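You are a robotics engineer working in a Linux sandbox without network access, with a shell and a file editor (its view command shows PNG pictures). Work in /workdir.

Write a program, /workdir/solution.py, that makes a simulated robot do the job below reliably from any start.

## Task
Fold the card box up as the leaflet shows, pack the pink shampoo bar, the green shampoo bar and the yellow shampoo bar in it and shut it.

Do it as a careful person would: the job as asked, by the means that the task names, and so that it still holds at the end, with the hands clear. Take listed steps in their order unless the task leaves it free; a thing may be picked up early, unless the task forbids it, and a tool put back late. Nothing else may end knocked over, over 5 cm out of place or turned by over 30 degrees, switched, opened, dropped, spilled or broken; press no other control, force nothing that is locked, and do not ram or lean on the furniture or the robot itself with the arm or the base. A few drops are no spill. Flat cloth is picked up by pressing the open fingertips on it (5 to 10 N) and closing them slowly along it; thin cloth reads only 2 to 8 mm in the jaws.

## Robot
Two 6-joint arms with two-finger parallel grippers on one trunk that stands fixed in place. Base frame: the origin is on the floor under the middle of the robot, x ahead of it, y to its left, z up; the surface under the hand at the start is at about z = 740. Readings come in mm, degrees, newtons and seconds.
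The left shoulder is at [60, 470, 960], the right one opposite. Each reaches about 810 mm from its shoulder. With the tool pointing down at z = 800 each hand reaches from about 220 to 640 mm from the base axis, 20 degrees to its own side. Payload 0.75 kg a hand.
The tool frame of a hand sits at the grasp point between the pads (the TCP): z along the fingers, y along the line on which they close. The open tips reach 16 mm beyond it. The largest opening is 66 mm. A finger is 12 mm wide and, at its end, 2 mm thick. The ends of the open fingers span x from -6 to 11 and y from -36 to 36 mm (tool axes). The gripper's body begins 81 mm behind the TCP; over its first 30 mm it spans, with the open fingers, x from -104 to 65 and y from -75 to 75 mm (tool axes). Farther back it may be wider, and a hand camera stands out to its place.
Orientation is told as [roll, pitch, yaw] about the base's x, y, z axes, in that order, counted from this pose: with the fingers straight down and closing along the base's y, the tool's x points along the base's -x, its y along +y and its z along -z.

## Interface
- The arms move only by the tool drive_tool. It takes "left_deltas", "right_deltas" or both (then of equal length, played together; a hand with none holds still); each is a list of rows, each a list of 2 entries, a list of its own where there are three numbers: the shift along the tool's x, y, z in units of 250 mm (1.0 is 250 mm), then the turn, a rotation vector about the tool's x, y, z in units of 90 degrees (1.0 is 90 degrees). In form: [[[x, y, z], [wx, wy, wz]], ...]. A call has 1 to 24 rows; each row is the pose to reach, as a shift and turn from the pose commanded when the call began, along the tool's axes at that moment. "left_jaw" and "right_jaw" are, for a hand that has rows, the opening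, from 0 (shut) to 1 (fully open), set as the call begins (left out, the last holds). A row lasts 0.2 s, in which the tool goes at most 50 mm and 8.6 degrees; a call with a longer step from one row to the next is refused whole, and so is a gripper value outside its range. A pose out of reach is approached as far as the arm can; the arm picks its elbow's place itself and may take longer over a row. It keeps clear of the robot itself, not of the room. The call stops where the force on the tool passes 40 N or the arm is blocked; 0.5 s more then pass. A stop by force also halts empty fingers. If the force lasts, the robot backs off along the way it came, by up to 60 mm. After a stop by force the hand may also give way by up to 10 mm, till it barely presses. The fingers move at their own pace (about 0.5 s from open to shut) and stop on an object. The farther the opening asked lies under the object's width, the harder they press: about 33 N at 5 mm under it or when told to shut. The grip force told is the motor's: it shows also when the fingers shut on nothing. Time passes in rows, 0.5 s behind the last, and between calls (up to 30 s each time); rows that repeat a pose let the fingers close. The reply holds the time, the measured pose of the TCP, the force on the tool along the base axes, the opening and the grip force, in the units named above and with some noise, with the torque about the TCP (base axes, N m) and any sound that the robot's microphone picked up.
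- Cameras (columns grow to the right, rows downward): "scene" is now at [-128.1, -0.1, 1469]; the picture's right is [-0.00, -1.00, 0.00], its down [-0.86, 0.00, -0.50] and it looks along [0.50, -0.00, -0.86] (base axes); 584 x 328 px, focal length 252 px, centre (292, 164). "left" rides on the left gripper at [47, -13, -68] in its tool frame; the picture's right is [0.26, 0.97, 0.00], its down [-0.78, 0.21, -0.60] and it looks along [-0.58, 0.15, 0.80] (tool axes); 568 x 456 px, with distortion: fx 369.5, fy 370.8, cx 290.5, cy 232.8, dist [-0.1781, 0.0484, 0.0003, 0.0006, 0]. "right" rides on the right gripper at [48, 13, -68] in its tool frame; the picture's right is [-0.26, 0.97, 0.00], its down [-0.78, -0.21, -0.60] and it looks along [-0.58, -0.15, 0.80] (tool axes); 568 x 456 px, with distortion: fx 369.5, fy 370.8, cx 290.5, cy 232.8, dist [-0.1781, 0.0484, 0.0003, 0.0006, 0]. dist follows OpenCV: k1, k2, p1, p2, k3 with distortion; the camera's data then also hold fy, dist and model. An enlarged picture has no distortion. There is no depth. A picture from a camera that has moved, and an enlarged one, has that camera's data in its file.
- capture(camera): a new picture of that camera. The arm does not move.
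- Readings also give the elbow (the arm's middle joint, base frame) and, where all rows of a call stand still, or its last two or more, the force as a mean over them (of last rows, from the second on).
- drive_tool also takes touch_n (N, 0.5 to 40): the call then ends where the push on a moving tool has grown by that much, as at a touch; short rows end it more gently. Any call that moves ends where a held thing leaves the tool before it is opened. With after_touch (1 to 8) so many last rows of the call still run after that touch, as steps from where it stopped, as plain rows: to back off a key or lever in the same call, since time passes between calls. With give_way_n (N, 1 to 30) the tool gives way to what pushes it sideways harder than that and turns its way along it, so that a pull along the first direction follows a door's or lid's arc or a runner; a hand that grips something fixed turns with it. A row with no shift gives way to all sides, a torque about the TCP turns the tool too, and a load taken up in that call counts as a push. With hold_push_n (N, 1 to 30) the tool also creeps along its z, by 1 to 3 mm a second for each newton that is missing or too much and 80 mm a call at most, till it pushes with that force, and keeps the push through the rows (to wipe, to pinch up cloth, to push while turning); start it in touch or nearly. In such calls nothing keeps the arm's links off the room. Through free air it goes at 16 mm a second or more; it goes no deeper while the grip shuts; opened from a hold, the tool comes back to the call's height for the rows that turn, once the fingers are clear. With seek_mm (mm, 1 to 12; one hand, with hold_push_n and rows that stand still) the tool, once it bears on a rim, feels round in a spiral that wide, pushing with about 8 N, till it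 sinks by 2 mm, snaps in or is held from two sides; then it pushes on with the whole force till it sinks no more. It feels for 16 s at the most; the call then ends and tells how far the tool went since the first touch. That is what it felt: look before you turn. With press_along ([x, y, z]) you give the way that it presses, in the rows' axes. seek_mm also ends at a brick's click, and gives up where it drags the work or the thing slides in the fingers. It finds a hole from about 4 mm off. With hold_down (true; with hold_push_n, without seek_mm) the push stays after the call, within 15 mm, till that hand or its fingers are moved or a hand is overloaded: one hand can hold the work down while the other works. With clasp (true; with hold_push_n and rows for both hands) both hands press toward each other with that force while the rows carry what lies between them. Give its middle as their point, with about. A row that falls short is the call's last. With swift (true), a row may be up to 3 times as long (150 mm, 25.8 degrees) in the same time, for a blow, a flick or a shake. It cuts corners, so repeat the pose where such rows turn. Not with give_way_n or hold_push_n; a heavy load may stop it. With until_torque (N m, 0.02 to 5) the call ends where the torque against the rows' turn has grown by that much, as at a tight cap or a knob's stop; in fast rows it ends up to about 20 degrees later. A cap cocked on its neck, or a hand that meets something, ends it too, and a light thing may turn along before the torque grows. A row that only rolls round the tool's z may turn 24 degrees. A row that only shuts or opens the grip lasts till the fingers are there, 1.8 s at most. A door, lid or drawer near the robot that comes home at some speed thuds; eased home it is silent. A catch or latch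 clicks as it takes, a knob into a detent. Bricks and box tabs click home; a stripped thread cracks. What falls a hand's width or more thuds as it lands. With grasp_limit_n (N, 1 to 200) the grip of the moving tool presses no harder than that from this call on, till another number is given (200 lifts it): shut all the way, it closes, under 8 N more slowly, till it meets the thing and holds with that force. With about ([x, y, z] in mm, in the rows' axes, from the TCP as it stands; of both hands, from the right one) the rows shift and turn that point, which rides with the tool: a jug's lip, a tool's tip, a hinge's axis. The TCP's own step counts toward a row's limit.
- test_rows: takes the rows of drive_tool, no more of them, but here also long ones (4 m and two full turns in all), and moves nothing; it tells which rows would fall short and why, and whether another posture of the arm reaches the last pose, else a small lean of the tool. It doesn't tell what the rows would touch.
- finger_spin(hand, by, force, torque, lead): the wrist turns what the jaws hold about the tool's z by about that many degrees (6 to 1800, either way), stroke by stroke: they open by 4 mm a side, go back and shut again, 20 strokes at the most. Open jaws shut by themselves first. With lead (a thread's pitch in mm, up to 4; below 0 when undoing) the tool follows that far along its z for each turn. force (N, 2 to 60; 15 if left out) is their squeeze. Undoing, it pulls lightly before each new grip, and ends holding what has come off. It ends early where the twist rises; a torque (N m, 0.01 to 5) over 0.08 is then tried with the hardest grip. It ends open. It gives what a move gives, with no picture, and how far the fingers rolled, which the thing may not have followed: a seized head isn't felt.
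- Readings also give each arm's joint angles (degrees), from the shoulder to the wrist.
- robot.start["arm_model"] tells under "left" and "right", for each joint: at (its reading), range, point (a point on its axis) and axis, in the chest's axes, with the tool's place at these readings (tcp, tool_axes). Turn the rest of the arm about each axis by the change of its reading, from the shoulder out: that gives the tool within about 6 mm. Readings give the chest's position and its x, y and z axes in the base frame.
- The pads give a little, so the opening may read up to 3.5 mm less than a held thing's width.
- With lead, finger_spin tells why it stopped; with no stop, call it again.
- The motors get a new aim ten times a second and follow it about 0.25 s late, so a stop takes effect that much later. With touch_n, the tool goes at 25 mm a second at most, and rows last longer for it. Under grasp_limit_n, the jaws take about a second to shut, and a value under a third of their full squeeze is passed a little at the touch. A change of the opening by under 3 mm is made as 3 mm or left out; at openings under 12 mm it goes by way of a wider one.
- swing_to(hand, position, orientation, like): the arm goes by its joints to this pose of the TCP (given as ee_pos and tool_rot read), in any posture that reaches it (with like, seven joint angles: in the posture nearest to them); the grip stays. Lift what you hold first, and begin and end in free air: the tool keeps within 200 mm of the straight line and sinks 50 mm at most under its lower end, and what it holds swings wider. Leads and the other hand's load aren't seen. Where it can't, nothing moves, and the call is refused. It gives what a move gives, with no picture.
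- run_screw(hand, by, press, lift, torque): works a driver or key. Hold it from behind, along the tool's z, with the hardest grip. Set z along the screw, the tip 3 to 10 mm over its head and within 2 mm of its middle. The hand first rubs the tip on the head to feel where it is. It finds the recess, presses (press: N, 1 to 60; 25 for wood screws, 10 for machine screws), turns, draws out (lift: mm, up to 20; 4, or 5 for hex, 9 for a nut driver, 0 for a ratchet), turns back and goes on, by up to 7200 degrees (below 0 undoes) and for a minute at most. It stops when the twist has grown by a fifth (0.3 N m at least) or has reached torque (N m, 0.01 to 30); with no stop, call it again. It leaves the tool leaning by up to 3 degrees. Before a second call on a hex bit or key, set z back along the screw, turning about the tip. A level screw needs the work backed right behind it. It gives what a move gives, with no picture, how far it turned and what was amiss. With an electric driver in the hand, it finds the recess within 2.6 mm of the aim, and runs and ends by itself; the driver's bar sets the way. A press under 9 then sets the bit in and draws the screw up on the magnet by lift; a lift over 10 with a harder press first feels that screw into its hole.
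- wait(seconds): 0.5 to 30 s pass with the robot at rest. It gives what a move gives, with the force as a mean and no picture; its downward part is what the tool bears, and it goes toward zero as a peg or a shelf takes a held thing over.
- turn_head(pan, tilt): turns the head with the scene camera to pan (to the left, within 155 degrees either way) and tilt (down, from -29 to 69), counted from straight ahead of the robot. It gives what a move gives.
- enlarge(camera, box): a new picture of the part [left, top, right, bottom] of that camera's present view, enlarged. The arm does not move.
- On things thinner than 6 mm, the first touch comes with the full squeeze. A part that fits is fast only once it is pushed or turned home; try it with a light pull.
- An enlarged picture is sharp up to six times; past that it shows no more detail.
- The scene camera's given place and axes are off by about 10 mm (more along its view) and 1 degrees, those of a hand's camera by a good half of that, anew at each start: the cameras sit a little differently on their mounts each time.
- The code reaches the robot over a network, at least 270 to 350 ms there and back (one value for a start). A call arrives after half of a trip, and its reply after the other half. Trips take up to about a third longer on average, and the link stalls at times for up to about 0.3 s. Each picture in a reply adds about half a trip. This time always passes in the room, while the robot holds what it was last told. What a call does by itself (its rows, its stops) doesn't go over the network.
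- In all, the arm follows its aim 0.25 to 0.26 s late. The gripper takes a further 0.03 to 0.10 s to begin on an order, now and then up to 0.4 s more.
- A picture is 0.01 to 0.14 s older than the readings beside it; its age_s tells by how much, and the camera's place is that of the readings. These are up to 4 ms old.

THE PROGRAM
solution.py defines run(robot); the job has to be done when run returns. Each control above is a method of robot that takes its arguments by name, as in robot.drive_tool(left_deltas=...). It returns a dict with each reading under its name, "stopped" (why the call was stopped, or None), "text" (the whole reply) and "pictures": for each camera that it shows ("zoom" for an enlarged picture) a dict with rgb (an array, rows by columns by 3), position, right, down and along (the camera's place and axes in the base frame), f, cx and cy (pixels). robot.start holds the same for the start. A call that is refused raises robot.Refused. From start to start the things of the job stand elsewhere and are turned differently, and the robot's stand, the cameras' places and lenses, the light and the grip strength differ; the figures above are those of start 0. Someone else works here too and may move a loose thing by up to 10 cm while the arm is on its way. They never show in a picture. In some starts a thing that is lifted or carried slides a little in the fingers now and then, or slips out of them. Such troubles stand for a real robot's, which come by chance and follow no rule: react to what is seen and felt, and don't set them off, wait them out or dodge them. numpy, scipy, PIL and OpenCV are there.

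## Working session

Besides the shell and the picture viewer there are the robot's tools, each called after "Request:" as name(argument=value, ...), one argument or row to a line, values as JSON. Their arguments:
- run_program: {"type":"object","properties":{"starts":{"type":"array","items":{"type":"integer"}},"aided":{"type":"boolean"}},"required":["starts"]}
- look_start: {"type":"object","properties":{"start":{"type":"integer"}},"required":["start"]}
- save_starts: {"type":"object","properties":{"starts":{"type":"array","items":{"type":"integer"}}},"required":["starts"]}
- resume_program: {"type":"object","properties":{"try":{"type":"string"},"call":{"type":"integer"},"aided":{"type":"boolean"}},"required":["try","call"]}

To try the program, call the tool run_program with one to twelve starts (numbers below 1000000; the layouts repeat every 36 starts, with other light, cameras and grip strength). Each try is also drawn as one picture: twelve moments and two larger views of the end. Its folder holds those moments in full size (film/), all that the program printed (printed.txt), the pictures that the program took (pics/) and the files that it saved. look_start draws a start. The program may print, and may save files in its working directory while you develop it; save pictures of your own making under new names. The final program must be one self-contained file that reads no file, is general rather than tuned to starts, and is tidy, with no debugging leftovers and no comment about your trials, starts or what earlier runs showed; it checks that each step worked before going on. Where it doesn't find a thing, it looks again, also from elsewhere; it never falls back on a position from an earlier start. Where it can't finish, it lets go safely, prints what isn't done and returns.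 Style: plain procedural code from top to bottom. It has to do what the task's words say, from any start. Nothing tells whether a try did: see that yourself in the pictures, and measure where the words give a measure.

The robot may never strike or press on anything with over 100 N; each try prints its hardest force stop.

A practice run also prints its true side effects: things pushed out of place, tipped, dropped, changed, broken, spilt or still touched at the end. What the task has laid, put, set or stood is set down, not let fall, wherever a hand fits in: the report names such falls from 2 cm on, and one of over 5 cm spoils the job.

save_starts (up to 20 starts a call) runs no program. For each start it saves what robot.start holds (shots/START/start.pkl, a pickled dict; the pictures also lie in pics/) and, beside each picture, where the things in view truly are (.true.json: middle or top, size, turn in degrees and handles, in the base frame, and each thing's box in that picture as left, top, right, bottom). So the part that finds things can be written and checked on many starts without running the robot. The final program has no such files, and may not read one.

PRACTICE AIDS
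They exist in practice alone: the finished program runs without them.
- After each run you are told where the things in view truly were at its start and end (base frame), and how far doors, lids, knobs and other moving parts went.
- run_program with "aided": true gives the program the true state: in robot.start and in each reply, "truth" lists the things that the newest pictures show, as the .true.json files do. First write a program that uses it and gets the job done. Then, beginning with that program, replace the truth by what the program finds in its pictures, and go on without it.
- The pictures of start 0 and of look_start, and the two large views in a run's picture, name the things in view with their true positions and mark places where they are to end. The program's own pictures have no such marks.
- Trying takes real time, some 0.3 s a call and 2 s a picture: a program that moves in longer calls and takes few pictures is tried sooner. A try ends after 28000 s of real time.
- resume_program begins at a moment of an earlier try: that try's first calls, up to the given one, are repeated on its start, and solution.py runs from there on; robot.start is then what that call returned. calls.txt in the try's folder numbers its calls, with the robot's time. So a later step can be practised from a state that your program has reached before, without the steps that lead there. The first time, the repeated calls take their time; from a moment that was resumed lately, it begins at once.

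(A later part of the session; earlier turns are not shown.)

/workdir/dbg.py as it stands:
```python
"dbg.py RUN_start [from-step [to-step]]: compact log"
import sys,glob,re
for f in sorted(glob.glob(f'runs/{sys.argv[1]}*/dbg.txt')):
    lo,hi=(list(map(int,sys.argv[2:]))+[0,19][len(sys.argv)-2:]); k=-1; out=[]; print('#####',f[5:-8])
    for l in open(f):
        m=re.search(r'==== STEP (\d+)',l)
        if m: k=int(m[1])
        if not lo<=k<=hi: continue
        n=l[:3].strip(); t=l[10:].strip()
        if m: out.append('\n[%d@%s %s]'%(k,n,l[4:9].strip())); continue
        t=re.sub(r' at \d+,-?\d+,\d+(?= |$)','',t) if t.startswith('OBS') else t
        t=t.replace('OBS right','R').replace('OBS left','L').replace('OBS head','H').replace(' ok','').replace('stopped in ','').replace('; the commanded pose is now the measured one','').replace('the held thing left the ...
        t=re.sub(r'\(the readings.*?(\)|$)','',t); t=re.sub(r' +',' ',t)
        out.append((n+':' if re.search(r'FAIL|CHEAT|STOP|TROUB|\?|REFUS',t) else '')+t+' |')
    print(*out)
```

```bash
cd /workdir && cat src/5_front.py
```

```text
# ---------------------------------------------------------------- the front wall and its roll-over

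ROLLED = dict(front=89, top=82, inner=97)


def hook_angle():
    return box.angle['top'] + box.angle['inner']


def scoop(crease, angle, radius, tilt, opening, push):
    """The outer fingertip under a panel at this angle, pushing it on."""
    return (*outer_tip(crease, *HINGE + turned(angle, radius, -CARD / 2), tilt, opening),
            force(crease, *turned(angle, 0, push)))


def bend_hook():
    """Bend the inner wall up against the front wall, so that it will fold inward later."""
    def left_crease():
        return crease_at('left', 25, -118, (0, -1), (1, 0))

    look()
    poses = [('left', outer_tip(left_crease(), x, z, -42, 26)) for x, z in ((60, 4), (-10, 45))]
    bring((372, -215), stroke_poses(0, -120, (0, -1), 45, 30) + poses, [WHOLE, (-30, 70, -190, -150, 0),
                                                                   (-50, 100, -240, -150, 12)])
    for _ in range(7):
        if hook_angle() > 8.5:
            break
        expect(sweep('top', -2, 50))
        stroke(crease_at('right', 0, -120, (0, -1)), 45, hook_angle(), 30, 0)
        look_at_crease(0, -120, (0, -1))
    else:
        raise Trouble('the inner wall does not lift')
    if hook_angle() < 55:
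        lean_on('right', (-15, -94), (0, -1), 38, 15)
        seen_from_hand('left', (25, -120, 10), tilted(left_crease(), -42))
        crease = left_crease()
        expect(sweep('top', 0, 96))
        travel('left', outer_tip(crease, 60, 70, -42, 26), jaw=26, grasp_limit_n=200)
        drive('left', [outer_tip(crease, x, 4, -42, 26) for x in (60, 36)])
        drive('left', [scoop(crease, angle, 36, -42, 26, 6) for angle in np.linspace(12, 128, 13)], hold=16)
        drive('left', [outer_tip(crease, x, z, -42, 26) for x, z in ((-10, 45), (20, 55), (60, 70))])
        park('left')
        rise('right', 70)
        look_at_crease(0, -120, (0, -1))
    if hook_angle() < 55:
        raise Trouble('the inner wall does not stay bent')


def hook_pinch(crease, wall, hook, radius=24):
    """The pose that pinches the bent inner wall, which points this way, with the front wall at an angle."""
    return inner_tip(crease, *HINGE + turned(wall, 45.1) + turned(hook, radius), hook - 90, 0)


def stand_front_wall(crease):
    """Get a fingertip under the front wall and push it upright.  Returns the push that this takes."""
    wall, hook = box.angle['front'], hook_angle()
    if wall < 11:
        travel('left', hook_pinch(crease, wall, wall + hook, 85), jaw=34, grasp_limit_n=200)
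        go('left', hook_pinch(crease, wall, wall + hook))
        grip('left', 0, 4)
        drive('left', [hook_pinch(crease, a, hook + 30 * a / 45) for a in np.linspace(0, 45, 8)[1:]],
              push=4 * UP, hold=15)
        go('left', hook_pinch(crease, 20, hook + 15))
        grip('left', OPEN)
        wall = 13
    else:
        travel('left', outer_tip(crease, 62, 90, -20, OPEN), jaw=OPEN, grasp_limit_n=200)
    x, z = np.maximum(HINGE + turned(wall - 12, 36), 5)
    drive('left', [outer_tip(crease, 62, z + 20, -20, OPEN), outer_tip(crease, 54, z, -38, OPEN),
                   outer_tip(crease, x, z, -38, OPEN)])
    drive('left', [scoop(crease, a, 33, -38, OPEN, 6) for a in np.linspace(wall + 5, 90, 10)], hold=1)
    push = 6
    for _ in range(3):
        short = tip_place(crease, 1)[0] - CARD / 2
        if short < 1:
            break
        push = min(14, push + max(1.5, .8 * short))
        go('left', outer_tip(crease, 1.5, 34.5, -38, OPEN), push=force(crease, -push, 0), still=True, hold=1)
    return push


def roll_over(crease, push):
    """With the outer tip against the upright wall, fold the inner wall down with the inner tip and
    squeeze the two together, rocking the hand until the tabs are in their slots."""
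    go('left', outer_tip(crease, 1.5, 34, -50, OPEN), push=force(crease, -push, 0))
    go('left', outer_tip(crease, 1.5, 34, -50, 48), push=force(crease, -push, 0), jaw=48, hold=1)
    for bend, z, inward, down in ((80, 32, .8 * push, 2), (95, 31, .6 * push, 4), (110, 29, 3, 7)):
        flat = 6.8 * (bend > 90)
        gap = vec(1.5, z) - (-flat, 46.6) - turned(90 + bend, 37 - flat, -CARD / 2)
        opening = np.hypot(*gap)
        go('left', outer_tip(crease, 1.5, z, heading(gap), opening), push=force(crease, -inward, -down),
           jaw=opening, hold=1, turn=4)
    go('left', outer_tip(crease, 1.5, 26, -2, opening), push=force(crease, -2, -12), hold=1, turn=4)
    closing = ((24, 0, 35), (21, 2, 31), (18, 3, 27), (16, 4, 23), (14, 5, 20))
    drive('left', [outer_tip(crease, 1.5, *step) for step in closing], jaw=0, grasp_limit_n=7, push=-12 * UP, hold=4)
    z = tip_place(crease, 1)[1]
    go('left', outer_tip(crease, 1.5, z, 5, 18), jaw=0, grasp_limit_n=200, push=-6 * UP, hold=3)
    for _ in range(4):
        opening = max(10, width('left') - 5)
        go('left', outer_tip(crease, 1.5, z, -9, opening), turn=3, hold=1)
        go('left', outer_tip(crease, 1.5, z, 6, opening), turn=3, hold=1, push=-4 * UP)
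        if width('left') < 11:
            break
    for x, opening in ((6, 22), (15, 50)):
        go('left', outer_tip(crease, x, 18, 6 - opening / 12, opening), jaw=opening, hold=1)
    go('left', outer_tip(crease, 15, 80, -10, 50))


def front_is_rolled():
    if rig.clicks >= 2:
        expect([ROLLED])
    look()
    return box.angle['front'] > 83 and hook_angle() > 165


def roll_front():
    """The right hand holds the base while the left one stands the front wall up and rolls it over."""
    def left_crease():
        return crease_at('left', 15, -71.5, (0, -1), (1, 0))

    if front_is_rolled():
        return
    poses = [('left', outer_tip(left_crease(), *step)) for step in ((1.5, 6, 6, 22), (54, 5, -38, OPEN))]
    poses.append(('right', inner_tip(crease_at('right', -15, 40, (0, -1)), 0, CARD, 30, 0)))
    bring((350, -95), poses, [(-102, 102, -128, 290, 0), (-102, 102, -140, 0, 12), (-15, 45, -138, 0, 0),
                              (-20, 50, -182, 0, 12)])
    lean_on('right', (-15, 40), (0, -1), 30, 16)
    seen_from_hand('left', (15, -100, 20), tilted(left_crease(), -20))
    crease = left_crease()
    expect([dict(front=wall, top=top, inner=inner) for wall in range(0, 85, 4)
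            for top, inner in ((65, 3), (80, 10), (85, 35), (85, 65))] + [ROLLED])
    roll_over(crease, stand_front_wall(crease))
    park('left')
    rise('right', 90)
    if not front_is_rolled():
        raise Trouble('the tabs are not in their slots')


# ---------------------------------------------------------------- wings, flap and back wall

def fold_wing(s):
    """With the lid still flat on the table, fold one of its wings square."""
    look()
    bring((390 + 20 * s, -115 + 25 * s), stroke_poses(92.3 * s, 196, (s, 0), 35.7, 36), [BUILT])
    fold_up(('wing', s), 92.3 * s, 196, (s, 0), 35.7, 87, 36, 4)


def lift_flap():
    """Lift the flap just enough to take it by its faces; it has to keep its spring."""
    look()
    bring((385, -110), stroke_poses(0, 249.6, (0, 1), 36.7, 30), [BUILT])
    fold_up('flap', 0, 249.6, (0, 1), 36.7, 37, 30, 0)


def front_crease():
    return crease_at('left', 0, -68, (0, -1), (1, 0))


def lid_crease():
    return crease_at('right', 0, 71.5, (0, 1))


def pin_front(over):
    """Hold the box down by its front wall, with the left hand leaning out of the lid's way.  The tip
    stands on the wall, or reaches this far over it so that the finger bears with its back."""
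    seen_from_hand('left', (0, -40, 30), tilted(front_crease(), -40))
    crease, z = front_crease(), 48 - over / 4
    travel('left', outer_tip(crease, 0, 110, -46, 9), jaw=9, grasp_limit_n=200)
    go('left', outer_tip(crease, -over, z + 7, -46, 9), step=15)
    press('left', outer_tip(crease, -over, z, -46, 9), 9)
    if tip_place(crease, 1)[1] < z - 4 - over / 4:
        raise Trouble('the top of the front wall was missed')
    return crease


def unpin_front(crease):
    drive('left', [outer_tip(crease, x, z, -42, width('left')) for x, z in ((8, 57), (80, 95))])


def flap_pinch(crease, back, flap, radius=22, lid=0):
    """The pose that pinches the flap, which points this way, with the back wall at an angle."""
    at = HINGE + turned(back, 45.1) + turned(back + lid, 133) + turned(flap, radius)
    return inner_tip(crease, *at, flap - 90, 0)


def behind_lid(crease, back, lid, push=2, radius=116, opening=OPEN, tilt=-42):
    """The outer fingertip on the outside of the lid, pushing it shut."""
    at = HINGE + turned(back, 45.1) + turned(back + lid, radius, -CARD / 2)
    return (*outer_tip(crease, *at, tilt, opening), force(crease, *turned(back + lid, 0, push)))


def astride_flap(crease, angle):
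    """A straight way in behind a lid at this angle for the open fingers, one on either side of the flap."""
    p, R, _ = behind_lid(crease, angle - 12, 0)
    return [(p - 95 * R[:, 2], R), (p, R)]


def packing_poses():
    """The poses of packing and shutting that ask most of the arms."""
    poses = [('left', bar_pose(u - 8, lean, height)) for u, lean in zip(SLOTS, (14, 26, 32)) for height in (0, 60)]
    return poses + [('left', outer_tip(front_crease(), 0, 48, -29, 9)),
                    ('right', behind_lid(lid_crease(), 90, 80, 0, 80, 0, -46)[:2])]


def bring_to_pack(*more):
    bring((max(330, job.near + 70), -60), packing_poses() + list(more), [BUILT, (-40, 40, -100, 0, 12)])


def keep_in_reach():
    """Look at the built box, and fetch it back if it has been pushed too far."""
    look()
    if min(leeway(hand, *goal) for hand, goal in packing_poses()) < 0:
        bring_to_pack()


def raise_back_wall():
    """Bend the flap, lift the lid by it and push the back wall upright.  It springs half way back,
    which leaves the box open for packing."""
    look()
    bring_to_pack(('right', flap_pinch(lid_crease(), 0, 40)), ('right', flap_pinch(lid_crease(), 66, 133)))
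    back, lid = box.angle['back'], box.angle['lid']
    if back > 33:
        return
    pin, crease, flap = pin_front(15), lid_crease(), back + lid + box.angle['flap']
    expect([dict(back=a, lid=b) for a in range(0, 60, 3) for b in (0, 25)])
    expect(sweep('flap', 30, 80))
    travel('right', flap_pinch(crease, back, flap, 80, lid), jaw=34, grasp_limit_n=200)
    go('right', flap_pinch(crease, back, flap, lid=lid))
    grip('right', 0, 4)
    if width('right') < 1:
        raise Trouble('the flap was missed')
    drive('right', [flap_pinch(crease, back, a) for a in np.linspace(flap, min(133, back + 122), 9)[1:]], hold=8)
    go('right', flap_pinch(crease, back, back + 90))
    drive('right', [flap_pinch(crease, a, 67 + a) for a in np.linspace(back, 66, 9)], hold=10)
    drive('right', [flap_pinch(crease, a, 67 + a) for a in (52, 34)])
    grip('right', OPEN)
    rise('right', 45)
    upright = [behind_lid(crease, a, 10) for a in range(30, 91, 10)] + [behind_lid(crease, 90, 15)]
    drive('right', astride_flap(crease, 28) + upright, hold=10)
    drive('right', [behind_lid(crease, a, 5) for a in range(80, 29, -10)] + astride_flap(crease, 37)[::-1])
    unpin_front(pin)
    park('left')
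    look()
    if box.angle['back'] < 24:
        raise Trouble('the back wall did not rise')
```

```bash
cd /workdir && cat src/4_fold.py
```

```text
# ---------------------------------------------------------------- working at a crease

def crease_at(hand, u, v, outward, facing=None):
    """A hand's way of working at a crease.  Its fingers close across the crease; the outer one is on
    the side of the panel that folds.  facing, if given, is the way that the tool's x should point."""
    crease = SimpleNamespace(hand=hand, origin=on_box(u, v, 0), out=along_box(*outward), side=1)
    x = tilted(crease, 0)[:, 0]
    wanted = along_box(*facing) if facing else SHOULDER[hand] - crease.origin
    if x @ wanted < 0:
        crease.side = -1
    return crease


def tilted(crease, tilt):
    """The tool's axes, tilted so that the fingers point outward."""
    return axes(crease.out * sin(tilt) - UP * cos(tilt), crease.side * crease.out)


def inner_tip(crease, x, z, tilt, opening):
    """The pose with the inner fingertip at x outward from the crease and z over the table."""
    return tips_at(crease.origin + crease.out * x + UP * z, tilted(crease, tilt), -crease.side, opening)


def outer_tip(crease, x, z, tilt, opening):
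    return tips_at(crease.origin + crease.out * x + UP * z, tilted(crease, tilt), crease.side, opening)


def tip_place(crease, which):
    """Where the inner (-1) or outer (1) fingertip is: outward from the crease, and over the table."""
    d = fingertip(crease.hand, which * crease.side) - crease.origin
    return vec(d @ crease.out, d[2])


def force(crease, outward, up):
    return crease.out * outward + UP * up


def turned(angle, x, z=0):
    """A point (x outward, z up) of a panel after the panel has turned about its crease."""
    return vec(x * cos(angle) - z * sin(angle), x * sin(angle) + z * cos(angle))


HINGE = vec(0, CARD / 2)


# ---------------------------------------------------------------- moving the box over the table

job = SimpleNamespace(near=0., far=0., obstacles=np.zeros((0, 3)), first_side=0, slots={})
WHOLE, BUILT = (-145, 145, -172, 290, 0), (-104, 104, -80, 290, 0)


def intrusion(p, yaw, room):
    """How deep the board, the bars or the far end of the free table reach into the room that a step
    needs: rectangles (u, u, v, v, height under which things do no harm)."""
    depth = max(0, corners(p, yaw)[:, 0].max() - job.far)
    u, v, z = ((job.obstacles - p) @ rot(UP * yaw)).T
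    for u0, u1, v0, v1, height in room:
        depth += np.min([u - u0, u1 - u, v - v0, v1 - v], axis=0)[z > height].max(initial=0)
    return depth


def carried(goal, p, yaw):
    """A pose at the box, were the box moved to another place."""
    R = rot(UP * (yaw - box.yaw))
    return p + R @ (goal[0] - box.p), R @ goal[1]


def choose_place(wish, poses, room, yaws):
    """The place nearest to a wish where the hands reach these poses and there is room, and its cost."""
    def cost(place):
        p, yaw = place
        stays = 25 * (p is box.p)
        return np.linalg.norm(p[:2] - wish) + 3 * abs(wrap(yaw - 180)) + 20 * intrusion(p, yaw, room) - stays

    def works(place):
        moved = [(hand, *carried(goal, *place)) for hand, goal in poses]
        tips = [p + R @ (0, side * OPEN / 2, TIP) for _, p, R in moved for side in (1, -1)]
        return (all(tip[0] > job.near or tip[2] > TABLE + 15 for tip in tips)
                and all(comfortable(*goal) for goal in moved))

    nearest = max(290, 10 * int(job.near / 10) + 50)
    places = [(vec(x, y, TABLE), yaw) for x in range(nearest, 490, 10) for y in range(-330, 0, 10) for yaw in yaws]
    costs = sorted((cost(place), k) for k, place in enumerate(places + [(box.p, box.yaw)]))
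    for value, k in costs:
        place = places[k] if k < len(places) else (box.p, box.yaw)
        if works(place):
            return value, place
    return np.inf, None


def lean_on(hand, point, toward, lean, push, facing=None):
    """Hold the card down with the shut fingers, which point down and along the box direction toward."""
    crease = crease_at(hand, *point, toward, facing)
    travel(hand, inner_tip(crease, 0, 75, lean, 0), jaw=0, grasp_limit_n=200)
    go(hand, inner_tip(crease, 0, 11, lean, 0))
    press(hand, inner_tip(crease, 0, CARD, lean, 0), push)


def drag(hand, start, by):
    """Slide a thing over the table under a light press at a point of its top."""
    def tip(at):
        outward = (at - SHOULDER[hand]) * (1, 1, 0)
        lean = np.clip(np.linalg.norm(outward) / 6 - 75, 0, 26 if hand == 'right' else 42)
        return tips_at(at, axes(unit(outward) * sin(lean) - UP * cos(lean), np.cross(UP, outward)))

    travel(hand, tip(start + 72 * UP), jaw=0, grasp_limit_n=200)
    go(hand, tip(start + 8 * UP))
    press(hand, tip(start), 7)
    drive(hand, [tip(at) for at in np.linspace(start, start + 1.05 * by, 6)[1:]], push=5 * unit(by) - 7 * UP,
          step=15, hold=1)
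    rise(hand, 90)


def side_pinch(s, v, facing, radius=28):
    angle = box.angle['side', s]
    return inner_tip(crease_at('right', 96.5 * s, v, (s, 0), (0, facing)), *HINGE + turned(angle, radius), angle - 90, 0)


def carry(p, yaw):
    """Take a raised side by its faces and slide the box to a place.  A half turn goes in two parts,
    with the lid passing on the robot's side."""
    turn = wrap(yaw - box.yaw - 80) + 80
    if turn > 110:
        carry((box.p + p) / 2, box.yaw + turn / 2)
        look()
        return carry(p, yaw)
    ways = []
    for swerve, s, facing, v in itertools.product((0, 25), (1, -1), (1, -1), (30, -20)):
        hold, places = side_pinch(s, v, facing), []
        for share in np.linspace(0, 1, 11)[1:]:
            at, toward = box.p + (p - box.p) * share, box.yaw + turn * share
            over = max(0, corners(at, toward)[:, 0].max() - job.far - 10)
            places.append((at + vec(swerve * sin(180 * share) - over * (share < 1), 0, 0), toward))
        path = [carried((hold[0] + 2 * UP, hold[1]), *place) for place in places]
        if box.angle['side', s] > 60 and all(comfortable('right', *goal) for goal in [hold] + path):
            rolls = [inverse('right', *goal)[5] for goal in [hold] + path]
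            if np.abs(rolls).max() < 170 and np.abs(np.diff(rolls)).max() < 90:
                ways.append((np.abs(rolls).mean() - v + 10 * swerve, side_pinch(s, v, facing, 85), hold, path))
    if not ways:
        raise Trouble('there is no way to move the box')
    _, hover, hold, path = min(ways, key=lambda way: way[0])
    travel('right', hover, jaw=36, grasp_limit_n=200)
    go('right', hold)
    grip('right', 0, 4)
    if not 1 < width('right') < 6:
        raise Trouble('the side was missed')
    drive('right', path + [carried(hold, p, yaw)], step=20, turn=5, hold=1)
    box.p, box.yaw = p, yaw
    grip('right', 30, 2)
    rise('right', 70)


def bring(wish, poses, room):
    """Put the box where the next step can be done, unless it is there already."""
    handle = max((-1, 1), key=lambda s: box.angle['side', s] > 60)
    _, place = choose_place(wish, poses + [('right', side_pinch(handle, 30, 1))], room, range(160, 211, 10))
    if not place:
        raise Trouble('there is no place for the next step')
    if place[0] is not box.p:
        carry(*place)
        look()
        if np.linalg.norm(box.p - place[0]) > 20 or abs(wrap(box.yaw - place[1])) > 8:
            raise Trouble('the box did not come along')


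# ---------------------------------------------------------------- folding a panel up with one hand
#
# The inner fingertip holds the card down beside the crease.  The outer pad is shut against the
# panel's edge, and the hand tilts about the inner tip, which lifts the edge by friction.  The card
# springs part of the way back, so it takes a few strokes; the last one shuts the fingers on the
# upright panel and bends it far enough over to stay square.

def depth_on_pad(length, inset, angle, tilt):
    return length * sin(angle - tilt) - inset * sin(tilt) - CARD / 2 * cos(tilt)


def span(length, inset, angle, tilt):
    """The opening between an inner tip inset from the crease and the edge of a panel at this angle."""
    return (turned(angle - tilt, length, -CARD / 2)[0] + inset * cos(tilt) - CARD / 2 * sin(tilt)
            - .105 * max(0, depth_on_pad(length, inset, angle, tilt)))


def feel_level(crease, inset):
    """Stand the inner tip on the card and the outer one on the table.  Returns height and tilt."""
    hand, push = crease.hand, force(crease, 0, -19)
    go(hand, inner_tip(crease, -inset, 9, 2, OPEN))
    press(hand, inner_tip(crease, -inset, CARD, 2, OPEN), 19)
    card = tip_place(crease, -1)[1]
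    go(hand, outer_tip(crease, OPEN - inset, card - 2.5, -4.5, OPEN), push=push, hold=1, turn=2.5)
    table = tip_place(crease, 1)[1]
    tilt = level = np.degrees((table - card) / OPEN) + .35
    for _ in range(3):
        go(hand, inner_tip(crease, -inset, card, tilt, OPEN), push=push, hold=1, turn=1.5)
        inner, outer = tip_place(crease, -1)[1], tip_place(crease, 1)[1]
        if -.1 < outer - table < .9 and inner - card < .3:
            break
        tilt += level - np.degrees((outer - inner) / OPEN)
    return card, tilt


def stroke(crease, length, angle, top, curl):
    """One stroke on a panel that stands at this angle."""
    hand = crease.hand
    if angle < 6:
        inset = 56 - length
        travel(hand, inner_tip(crease, -inset, 70, 2, OPEN), jaw=OPEN, grasp_limit_n=200)
        z, level = feel_level(crease, inset)
        angle, top = 0, min(top, 29)
    else:
        inset, level = min(31, 62 - turned(angle, length, -CARD / 2)[0]), 1
        opening = min(OPEN, span(length, inset, angle, level) + 8)
        travel(hand, inner_tip(crease, -inset, 70, level, OPEN), jaw=OPEN, grasp_limit_n=200)
        go(hand, inner_tip(crease, -inset, 9, level, OPEN))
        if opening < OPEN:
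            go(hand, inner_tip(crease, -inset, 9, level, opening), jaw=opening, hold=1)
        press(hand, inner_tip(crease, -inset, CARD, level, opening), 19)
        z = tip_place(crease, -1)[1]
    go(hand, inner_tip(crease, -inset, z, level, span(length, inset, angle, level)), jaw=0, grasp_limit_n=9,
       push=force(crease, -1.5, -19), hold=6, still=True)
    inset = width(hand) - span(length, 0, angle, level)
    crease.origin = crease.origin + crease.out * (tip_place(crease, -1)[0] + inset)
    depth = max(1, depth_on_pad(length, inset, angle, level))

    def lifted(tilt):
        return np.degrees(np.arcsin(min(1, (depth + inset * sin(tilt) + CARD / 2 * cos(tilt)) / length)))

    def opening_at(tilt):
        return span(length, inset, tilt + min(62, lifted(tilt)), tilt) - tilt / 20

    drive(hand, [inner_tip(crease, -inset, z, tilt, opening_at(tilt)) for tilt in np.linspace(level, top, 15)[1:]],
          jaw=opening_at(top) - 7, push=force(crease, -3, -19), hold=1)
    opening = width(hand)
    if curl and angle > 35 and (lifted(top) > 55 or opening < opening_at(top) - 6):
        while opening > curl + 1 and width(hand) < opening + 4:
            opening = max(curl, opening - 6)
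            go(hand, inner_tip(crease, -inset, z, top, opening + 1), jaw=opening - 2, grasp_limit_n=22,
               push=force(crease, -5, -17), hold=1, still=True)
    call('wait', seconds=3)
    first = min(OPEN, width(hand) + 4)
    for opening in np.linspace(first, OPEN, int((OPEN - first + 11.5) / 12) + 1):
        go(hand, inner_tip(crease, -inset, z, top, opening), jaw=opening, push=force(crease, 0, -9), still=True)
    drive(hand, [inner_tip(crease, -inset, 30, top, OPEN), inner_tip(crease, 8 - inset, 70, 0, OPEN)])


def stroke_poses(u, v, outward, length, top):
    """The poses of a stroke that ask most of the right arm."""
    crease = crease_at('right', u, v, outward)
    return ([('right', inner_tip(crease, length - 54, CARD, -5, OPEN))]
            + [('right', inner_tip(crease, -31, CARD, top - less, 30)) for less in (0, 8, 16)])


def look_at_crease(u, v, outward):
    R = tilted(crease_at('right', u, v, outward), 0)
    look(*[((u + outward[0] * x, v + outward[1] * x, 15), rot(UP * turn) @ R) for x, turn in ((10, 0), (30, 20))])


def fold_up(name, u, v, outward, length, target, top, curl):
    """Stroke a panel until it stands at the target angle, or nearly so after several full strokes."""
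    full = 0
    for _ in range(10):
        angle = box.angle[name]
        if angle >= target - 1.5 * full:
            return
        full += angle > target - 10
        expect(sweep(name, max(-2, angle - 16), min(108, angle + 70)))
        for ear in hanging_on([name]) - {name}:
            if angle > 30:
                expect(sweep(ear, -14, 0))
        stroke(crease_at('right', u, v, outward), length, angle, top, curl)
        look_at_crease(u, v, outward)
    raise Trouble(f'the panel stays at {box.angle[name]:.0f} degrees')


def side_poses(s):
    return stroke_poses(96.5 * s, 0, (s, 0), 45, 42)


def raise_side(s):
    fold_up(('side', s), 96.5 * s, 0, (s, 0), 45, 86.5, 42, 5)


def raise_first_side():
    """Slide the blank to where one of its sides can be raised, and raise that."""
    look()
    plans = []
    for s in (1, -1):
        cost, place = choose_place((340, -200), side_poses(s), [WHOLE], [box.yaw])
        plans.append((cost + 50 * (along_box(s, 0)[0] < 0) - 3 * box.angle['side', s], s, place))
    _, job.first_side, place = min(plans, key=lambda plan: plan[0])
    if not place:
        raise Trouble('there is no place to begin')
    if place[0] is not box.p:
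        drag('right', on_box(0, 20, CARD), place[0] - box.p)
        box.p = place[0]
        look()
    raise_side(job.first_side)


def raise_other_side():
    """With the first side as a handle, turn the blank square for the other."""
    look()
    bring((375, -215), side_poses(-job.first_side), [WHOLE])
    raise_side(-job.first_side)


# ---------------------------------------------------------------- the four ears

EARS = [('back ear', -1), ('front ear', -1), ('back ear', 1), ('front ear', 1)]
EAR_GOAL = {'back ear': 90, 'front ear': 88.5}


def ear_pose(ear, angle, height, flip):
    """The pose that pinches an ear by its faces, from above, when it stands at this angle."""
    s, end = ear[1], 1 if ear[0] == 'back ear' else -1
    up = along_box(s * cos(89), 0, sin(89))
    out = along_box(0, end) * cos(angle) + along_box(-s * sin(89), 0, cos(89)) * sin(angle)
    return tips_at(on_box(96.5 * s, 68.2 * end, CARD / 2) + up * height + out * 38, axes(-up, np.cross(-up, flip * out)))


def turn_ear(ear, farthest):
    """Pinch an ear, turn it well past square, and let it go where it is to stand."""
    def room(flip):
        poses = [ear_pose(ear, angle, 37, flip) for angle in np.linspace(-10, 168, 16)]
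        least = min(leeway('right', *goal) for goal in poses)
        smooth = least > 0 and np.abs(np.diff([inverse('right', *goal) for goal in poses], axis=0)).max() < 40
        return min(12, least) + flip / 10 if smooth else -99

    flip, start, goal = max((1, -1), key=room), box.angle[ear], EAR_GOAL[ear[0]]
    expect(sweep(ear, start - 16, 104))
    travel('right', ear_pose(ear, start, 78, flip), jaw=44, grasp_limit_n=200)
    go('right', ear_pose(ear, start, 37, flip))
    grip('right', 0, 4)
    if width('right') > 1:
        for a, b, rest in ((start, farthest, 15), (farthest, goal, 0)):
            arc = np.linspace(a, b, int(abs(b - a) / 7) + 2)[1:]
            drive('right', [ear_pose(ear, angle, 37, flip) for angle in arc], turn=8, hold=rest)
        box.angle[ear] = goal
        expect(sweep(ear, 56, 104))
    grip('right', 20, 2)
    rise('right', 50)


def fold_ears():
    """The left hand holds the blank down while the right one turns the ears in."""
    look()
    holder = inner_tip(crease_at('left', -10, -155, (0, 1)), 0, CARD, 32, 0)
    poses = [('right', ear_pose(ear, angle, 37, 1)) for ear in EARS for angle in (0, 80, 160)]
    bring((372, -215), poses + [('left', holder)], [WHOLE, (-45, 25, -205, -150, 12)])
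    lean_on('left', (-10, -155), (0, 1), 32, 14, (1, 0))
    farthest = {ear: 161 if ear[0] == 'back ear' else 156 for ear in EARS}
    for _ in range(4):
        amiss = [ear for ear in EARS if abs(box.angle[ear] - EAR_GOAL[ear[0]]) > 3.5]
        if not amiss:
            rise('left', 80)
            park('left')
            return
        for ear in amiss:
            short = EAR_GOAL[ear[0]] - box.angle[ear]
            if 0 < short < 20:
                farthest[ear] = min(170, farthest[ear] + 1.7 * short)
            turn_ear(ear, farthest[ear] if short > 0 else 70 + 2 * short)
        look()
    raise Trouble('the ears do not stand square')
```

```bash
cd /workdir && export OMP_NUM_THREADS=1 OPENBLAS_NUM_THREADS=1; cat mv.py | head -60; python3 dbg.py 087_start15 9 9 | cut -c1-260 | head -70
```

```text
"mv.py RUN n0 n1 [names]: moves with tip place in the true box frame"
from vt import *
SN={'front':'F','top':'T','inner':'I','back':'B','lid':'L','flap':'P'}
for s in (1,-1): SN.update({(k,s):v+'+-'[s<0] for k,v in (('side','s'),('wing','w'),('front ear','f'),('back ear','b'))})
L=pickle.load(open(sorted(glob.glob(f'runs/{sys.argv[1]}*'),key=len)[0]+'/log.pkl','rb')); a,b=map(int,sys.argv[2:4]); want=sys.argv[4:]
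for e in L:
    if e['kind']=='move' and a<=e['n']<=b:
        p,R=forward(e['hand'],e['read']+e['offset'])[:2]; B=rot(UP*e['est'][1]); tip=(p+TIP*R[:,2]-e['est'][0])@B; err=(p-e['aim'][0])@B
        s='%d %s %-16s tip %4.0f %4.0f %5.1f err %3.0f %3.0f %4.1f w %4.1f f %2.0f'%(e['n'],e['hand'][0],e['who'].split(':')[0][:11]+':'+e['who'].split(':')[-1],*tip,*err,e['w'],e['f'])
        for n in NAMES[1:]:
            if SN[n] in want: s+=' %s %.0f'%(SN[n],e['now'].get(TN[n],np.nan))
        if 'box' in want and e['box']: s+=' box %.0f %.0f %.0f'%(*((vec(*e['box']['centre'])-e['est'][0])@B)[:2],wrap(e['box']['yaw']-e['est'][1]))+' t%d'%e['box']['tilt']
        if 'bar' in want and e['bars']:
            t=min(e['bars'],key=lambda t:np.linalg.norm(t['centre']-p)); s+=' bar-tip %s tilt %s'%((((t['centre']-p-TIP*R[:,2])@B).round()),t.get('tilt'))
        print(s)
##### 087_start15

[9@662 1520s] H -2 -4 0.9 | > carry 180 [350. -60. 740.] | H -0 -4 0.9 | > pin_front 15 | L 0 -2 0.9 | 695:H 0 -3 0.7 B 22/38 L 24/-1 P 43/61? | 697:R 0 -4 1.3 T 82/90 I 97/89 B 22/38 L 24/-1 P 43/61? | 699:R 1 -4 0.6 T 82/90 I 97/89 B 22/38 L 24/-1 P 43/nan? 
[9@702 1622s] H 0 -4 0.7 B 22/38 L 24/-1 P 43/61 | > pin_front 15 | L 0 -2 0.5 T 82/90 I 97/89 B 22/38 P 43/61 | H 0 -5 0.2 B 24/39 L 21/-1 P 49/61 | 725:TROUBLE the back wall did not rise ['raise_back_wall:1524'] | > let_go | 
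[9@727 1681s] H 0 -5 0.1 B 24/39 L 21/-1 P 49/61 | > pin_front 15 | L 1 -2 -0.0 T 82/90 I 97/89 B 24/39 P 49/61 | H 1 -3 0.4 B 17/38 L 26/-1 P 50/60 | 750:TROUBLE the back wall did not rise ['raise_back_wall:1524'] | > let_go | 
[9@752 1740s] H 1 -4 0.4 L 26/-1 P 50/60 | > carry 180 [350. -60. 740.] | H 0 -4 0.3 B 17/38 L 26/-1 P 50/60 | > pin_front 15 | L 1 -2 0.1 T 82/91 I 97/88 B 17/38 P 50/60 | H 0 -4 0.4 B 34/37 L 2/-1 P 59/60 |
```

```bash
cd /workdir && export OMP_NUM_THREADS=1 OPENBLAS_NUM_THREADS=1; python3 mv.py 087_start15 668 702 B L P box | cut -c1-220
```

```text
668 r carry:1063       tip   97   29  29.0 err  -1  -1 -0.5 w 30.0 f  0 B -0 L 0 P nan box -3 5 -1 t0
669 r carry:1064       tip   96   29 101.0 err  -0  -0  1.9 w 30.0 f  0 B -0 L nan P nan box -3 5 -1 t0
670 r look:905         tip   90   14 207.9 err   1  -0  1.9 w 30.0 f  0 B -0 L nan P nan box -3 5 -1 t0
671 r look:905         tip   41  408 275.9 err   1  -1  1.9 w 65.9 f  0 B -0 L 0 P 48 box -3 5 -1 t0
673 l look_from:882    tip  112 -106 145.4 err   3  -2 -3.4 w 65.9 f  0 B -0 L nan P nan box 0 4 -1 t0
675 l pin_front:1447   tip    2  -64 113.0 err   2   1 -0.2 w  8.4 f  0 B -0 L nan P nan box -0 2 -1 t0
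676 l pin_front:1448   tip   -2  -51  54.0 err  -2  -1 -0.5 w  8.4 f  0 B -0 L nan P nan box -0 2 -1 t0
677 l pin_front:1449   tip   -3  -51  47.6 err  -3  -1  0.1 w  7.3 f  0 B -0 L nan P nan box -0 2 -1 t0
678 r raise_back_:1506 tip    1  306  59.1 err   1   1 -0.1 w 34.0 f  0 B nan L 0 P 48 box -0 2 -1 t0
679 r raise_back_:1507 tip    2  266  18.0 err   2   1  0.6 w 34.0 f  0 B nan L 0 P 48 box -0 2 -1 t0
680 r raise_back_:1508 tip    1  265  18.3 err   1  -0  0.9 w  2.2 f 21 B nan L 0 P 44 box -0 2 -1 t0
681 r raise_back_:1511 tip   -1  237  21.8 err  -1  -1  1.7 w  2.2 f 21 B nan L 0 P 121 box -0 2 0 t0
682 r raise_back_:1512 tip   -1  249  25.0 err  -1  -1  1.5 w  1.9 f 21 B nan L -0 P 90 box -0 2 0 t0
684 r raise_back_:1513 tip   -1  130 181.4 err  -1   1  1.0 w  2.2 f 21 B nan L 13 P 65 box -1 2 0 t1
685 r raise_back_:1514 tip    0  215 124.5 err   0  -0  1.9 w  1.9 f 21 B nan L 3 P 66 box -0 2 0 t0
686 r raise_back_:1515 tip    1  214 124.3 err   1  -1  1.7 w 65.6 f  0 B nan L -0 P 66 box -0 2 0 t0
687 r raise_back_:1516 tip    1  215 171.1 err   0   0  1.7 w 65.6 f  0 B nan L -0 P 66 box -0 2 0 t0
689 r raise_back_:1518 tip   -2   16 181.6 err  -2  -2  0.5 w 65.9 f  0 B nan L 14 P 66 box -0 2 0 t1
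690 r raise_back_:1519 tip   -0  257 163.0 err  -0   0  2.1 w 65.6 f  0 B nan L -1 P 61 box -0 2 0 t0
691 l unpin_front:1456 tip   -0 -145  96.0 err  -0   0 -1.4 w  8.4 f  0 B nan L -1 P 61 box 6 -9 0 t0
692 l raise_back_:1521 tip  -10 -137 210.8 err   2  -1 -4.4 w  8.4 f  0 B 38 L -1 P 61 box 6 -9 0 t0
693 l raise_back_:1521 tip   44 -530 276.2 err   0   3  2.2 w 65.6 f  0 B 38 L -1 P 61 box 6 -9 0 t0
694 r look:905         tip   42  407 275.6 err   0  -0  1.6 w 65.6 f  0 B 38 L -1 P 61 box 6 -9 0 t0
696 r look_from:882    tip   26  107 152.4 err  -3  -2  0.3 w 65.6 f  0 B 38 L -1 P 61 box -0 3 -1 t0
698 r look_from:882    tip  109   -9 153.4 err  -3   1  1.3 w 65.6 f  0 B 38 L -1 P nan box -0 4 -1 t0
700 r look:912         tip   40  419 275.2 err  -0  -0  1.2 w 65.6 f  0 B 38 L -1 P 61 box -1 4 -1 t0
```

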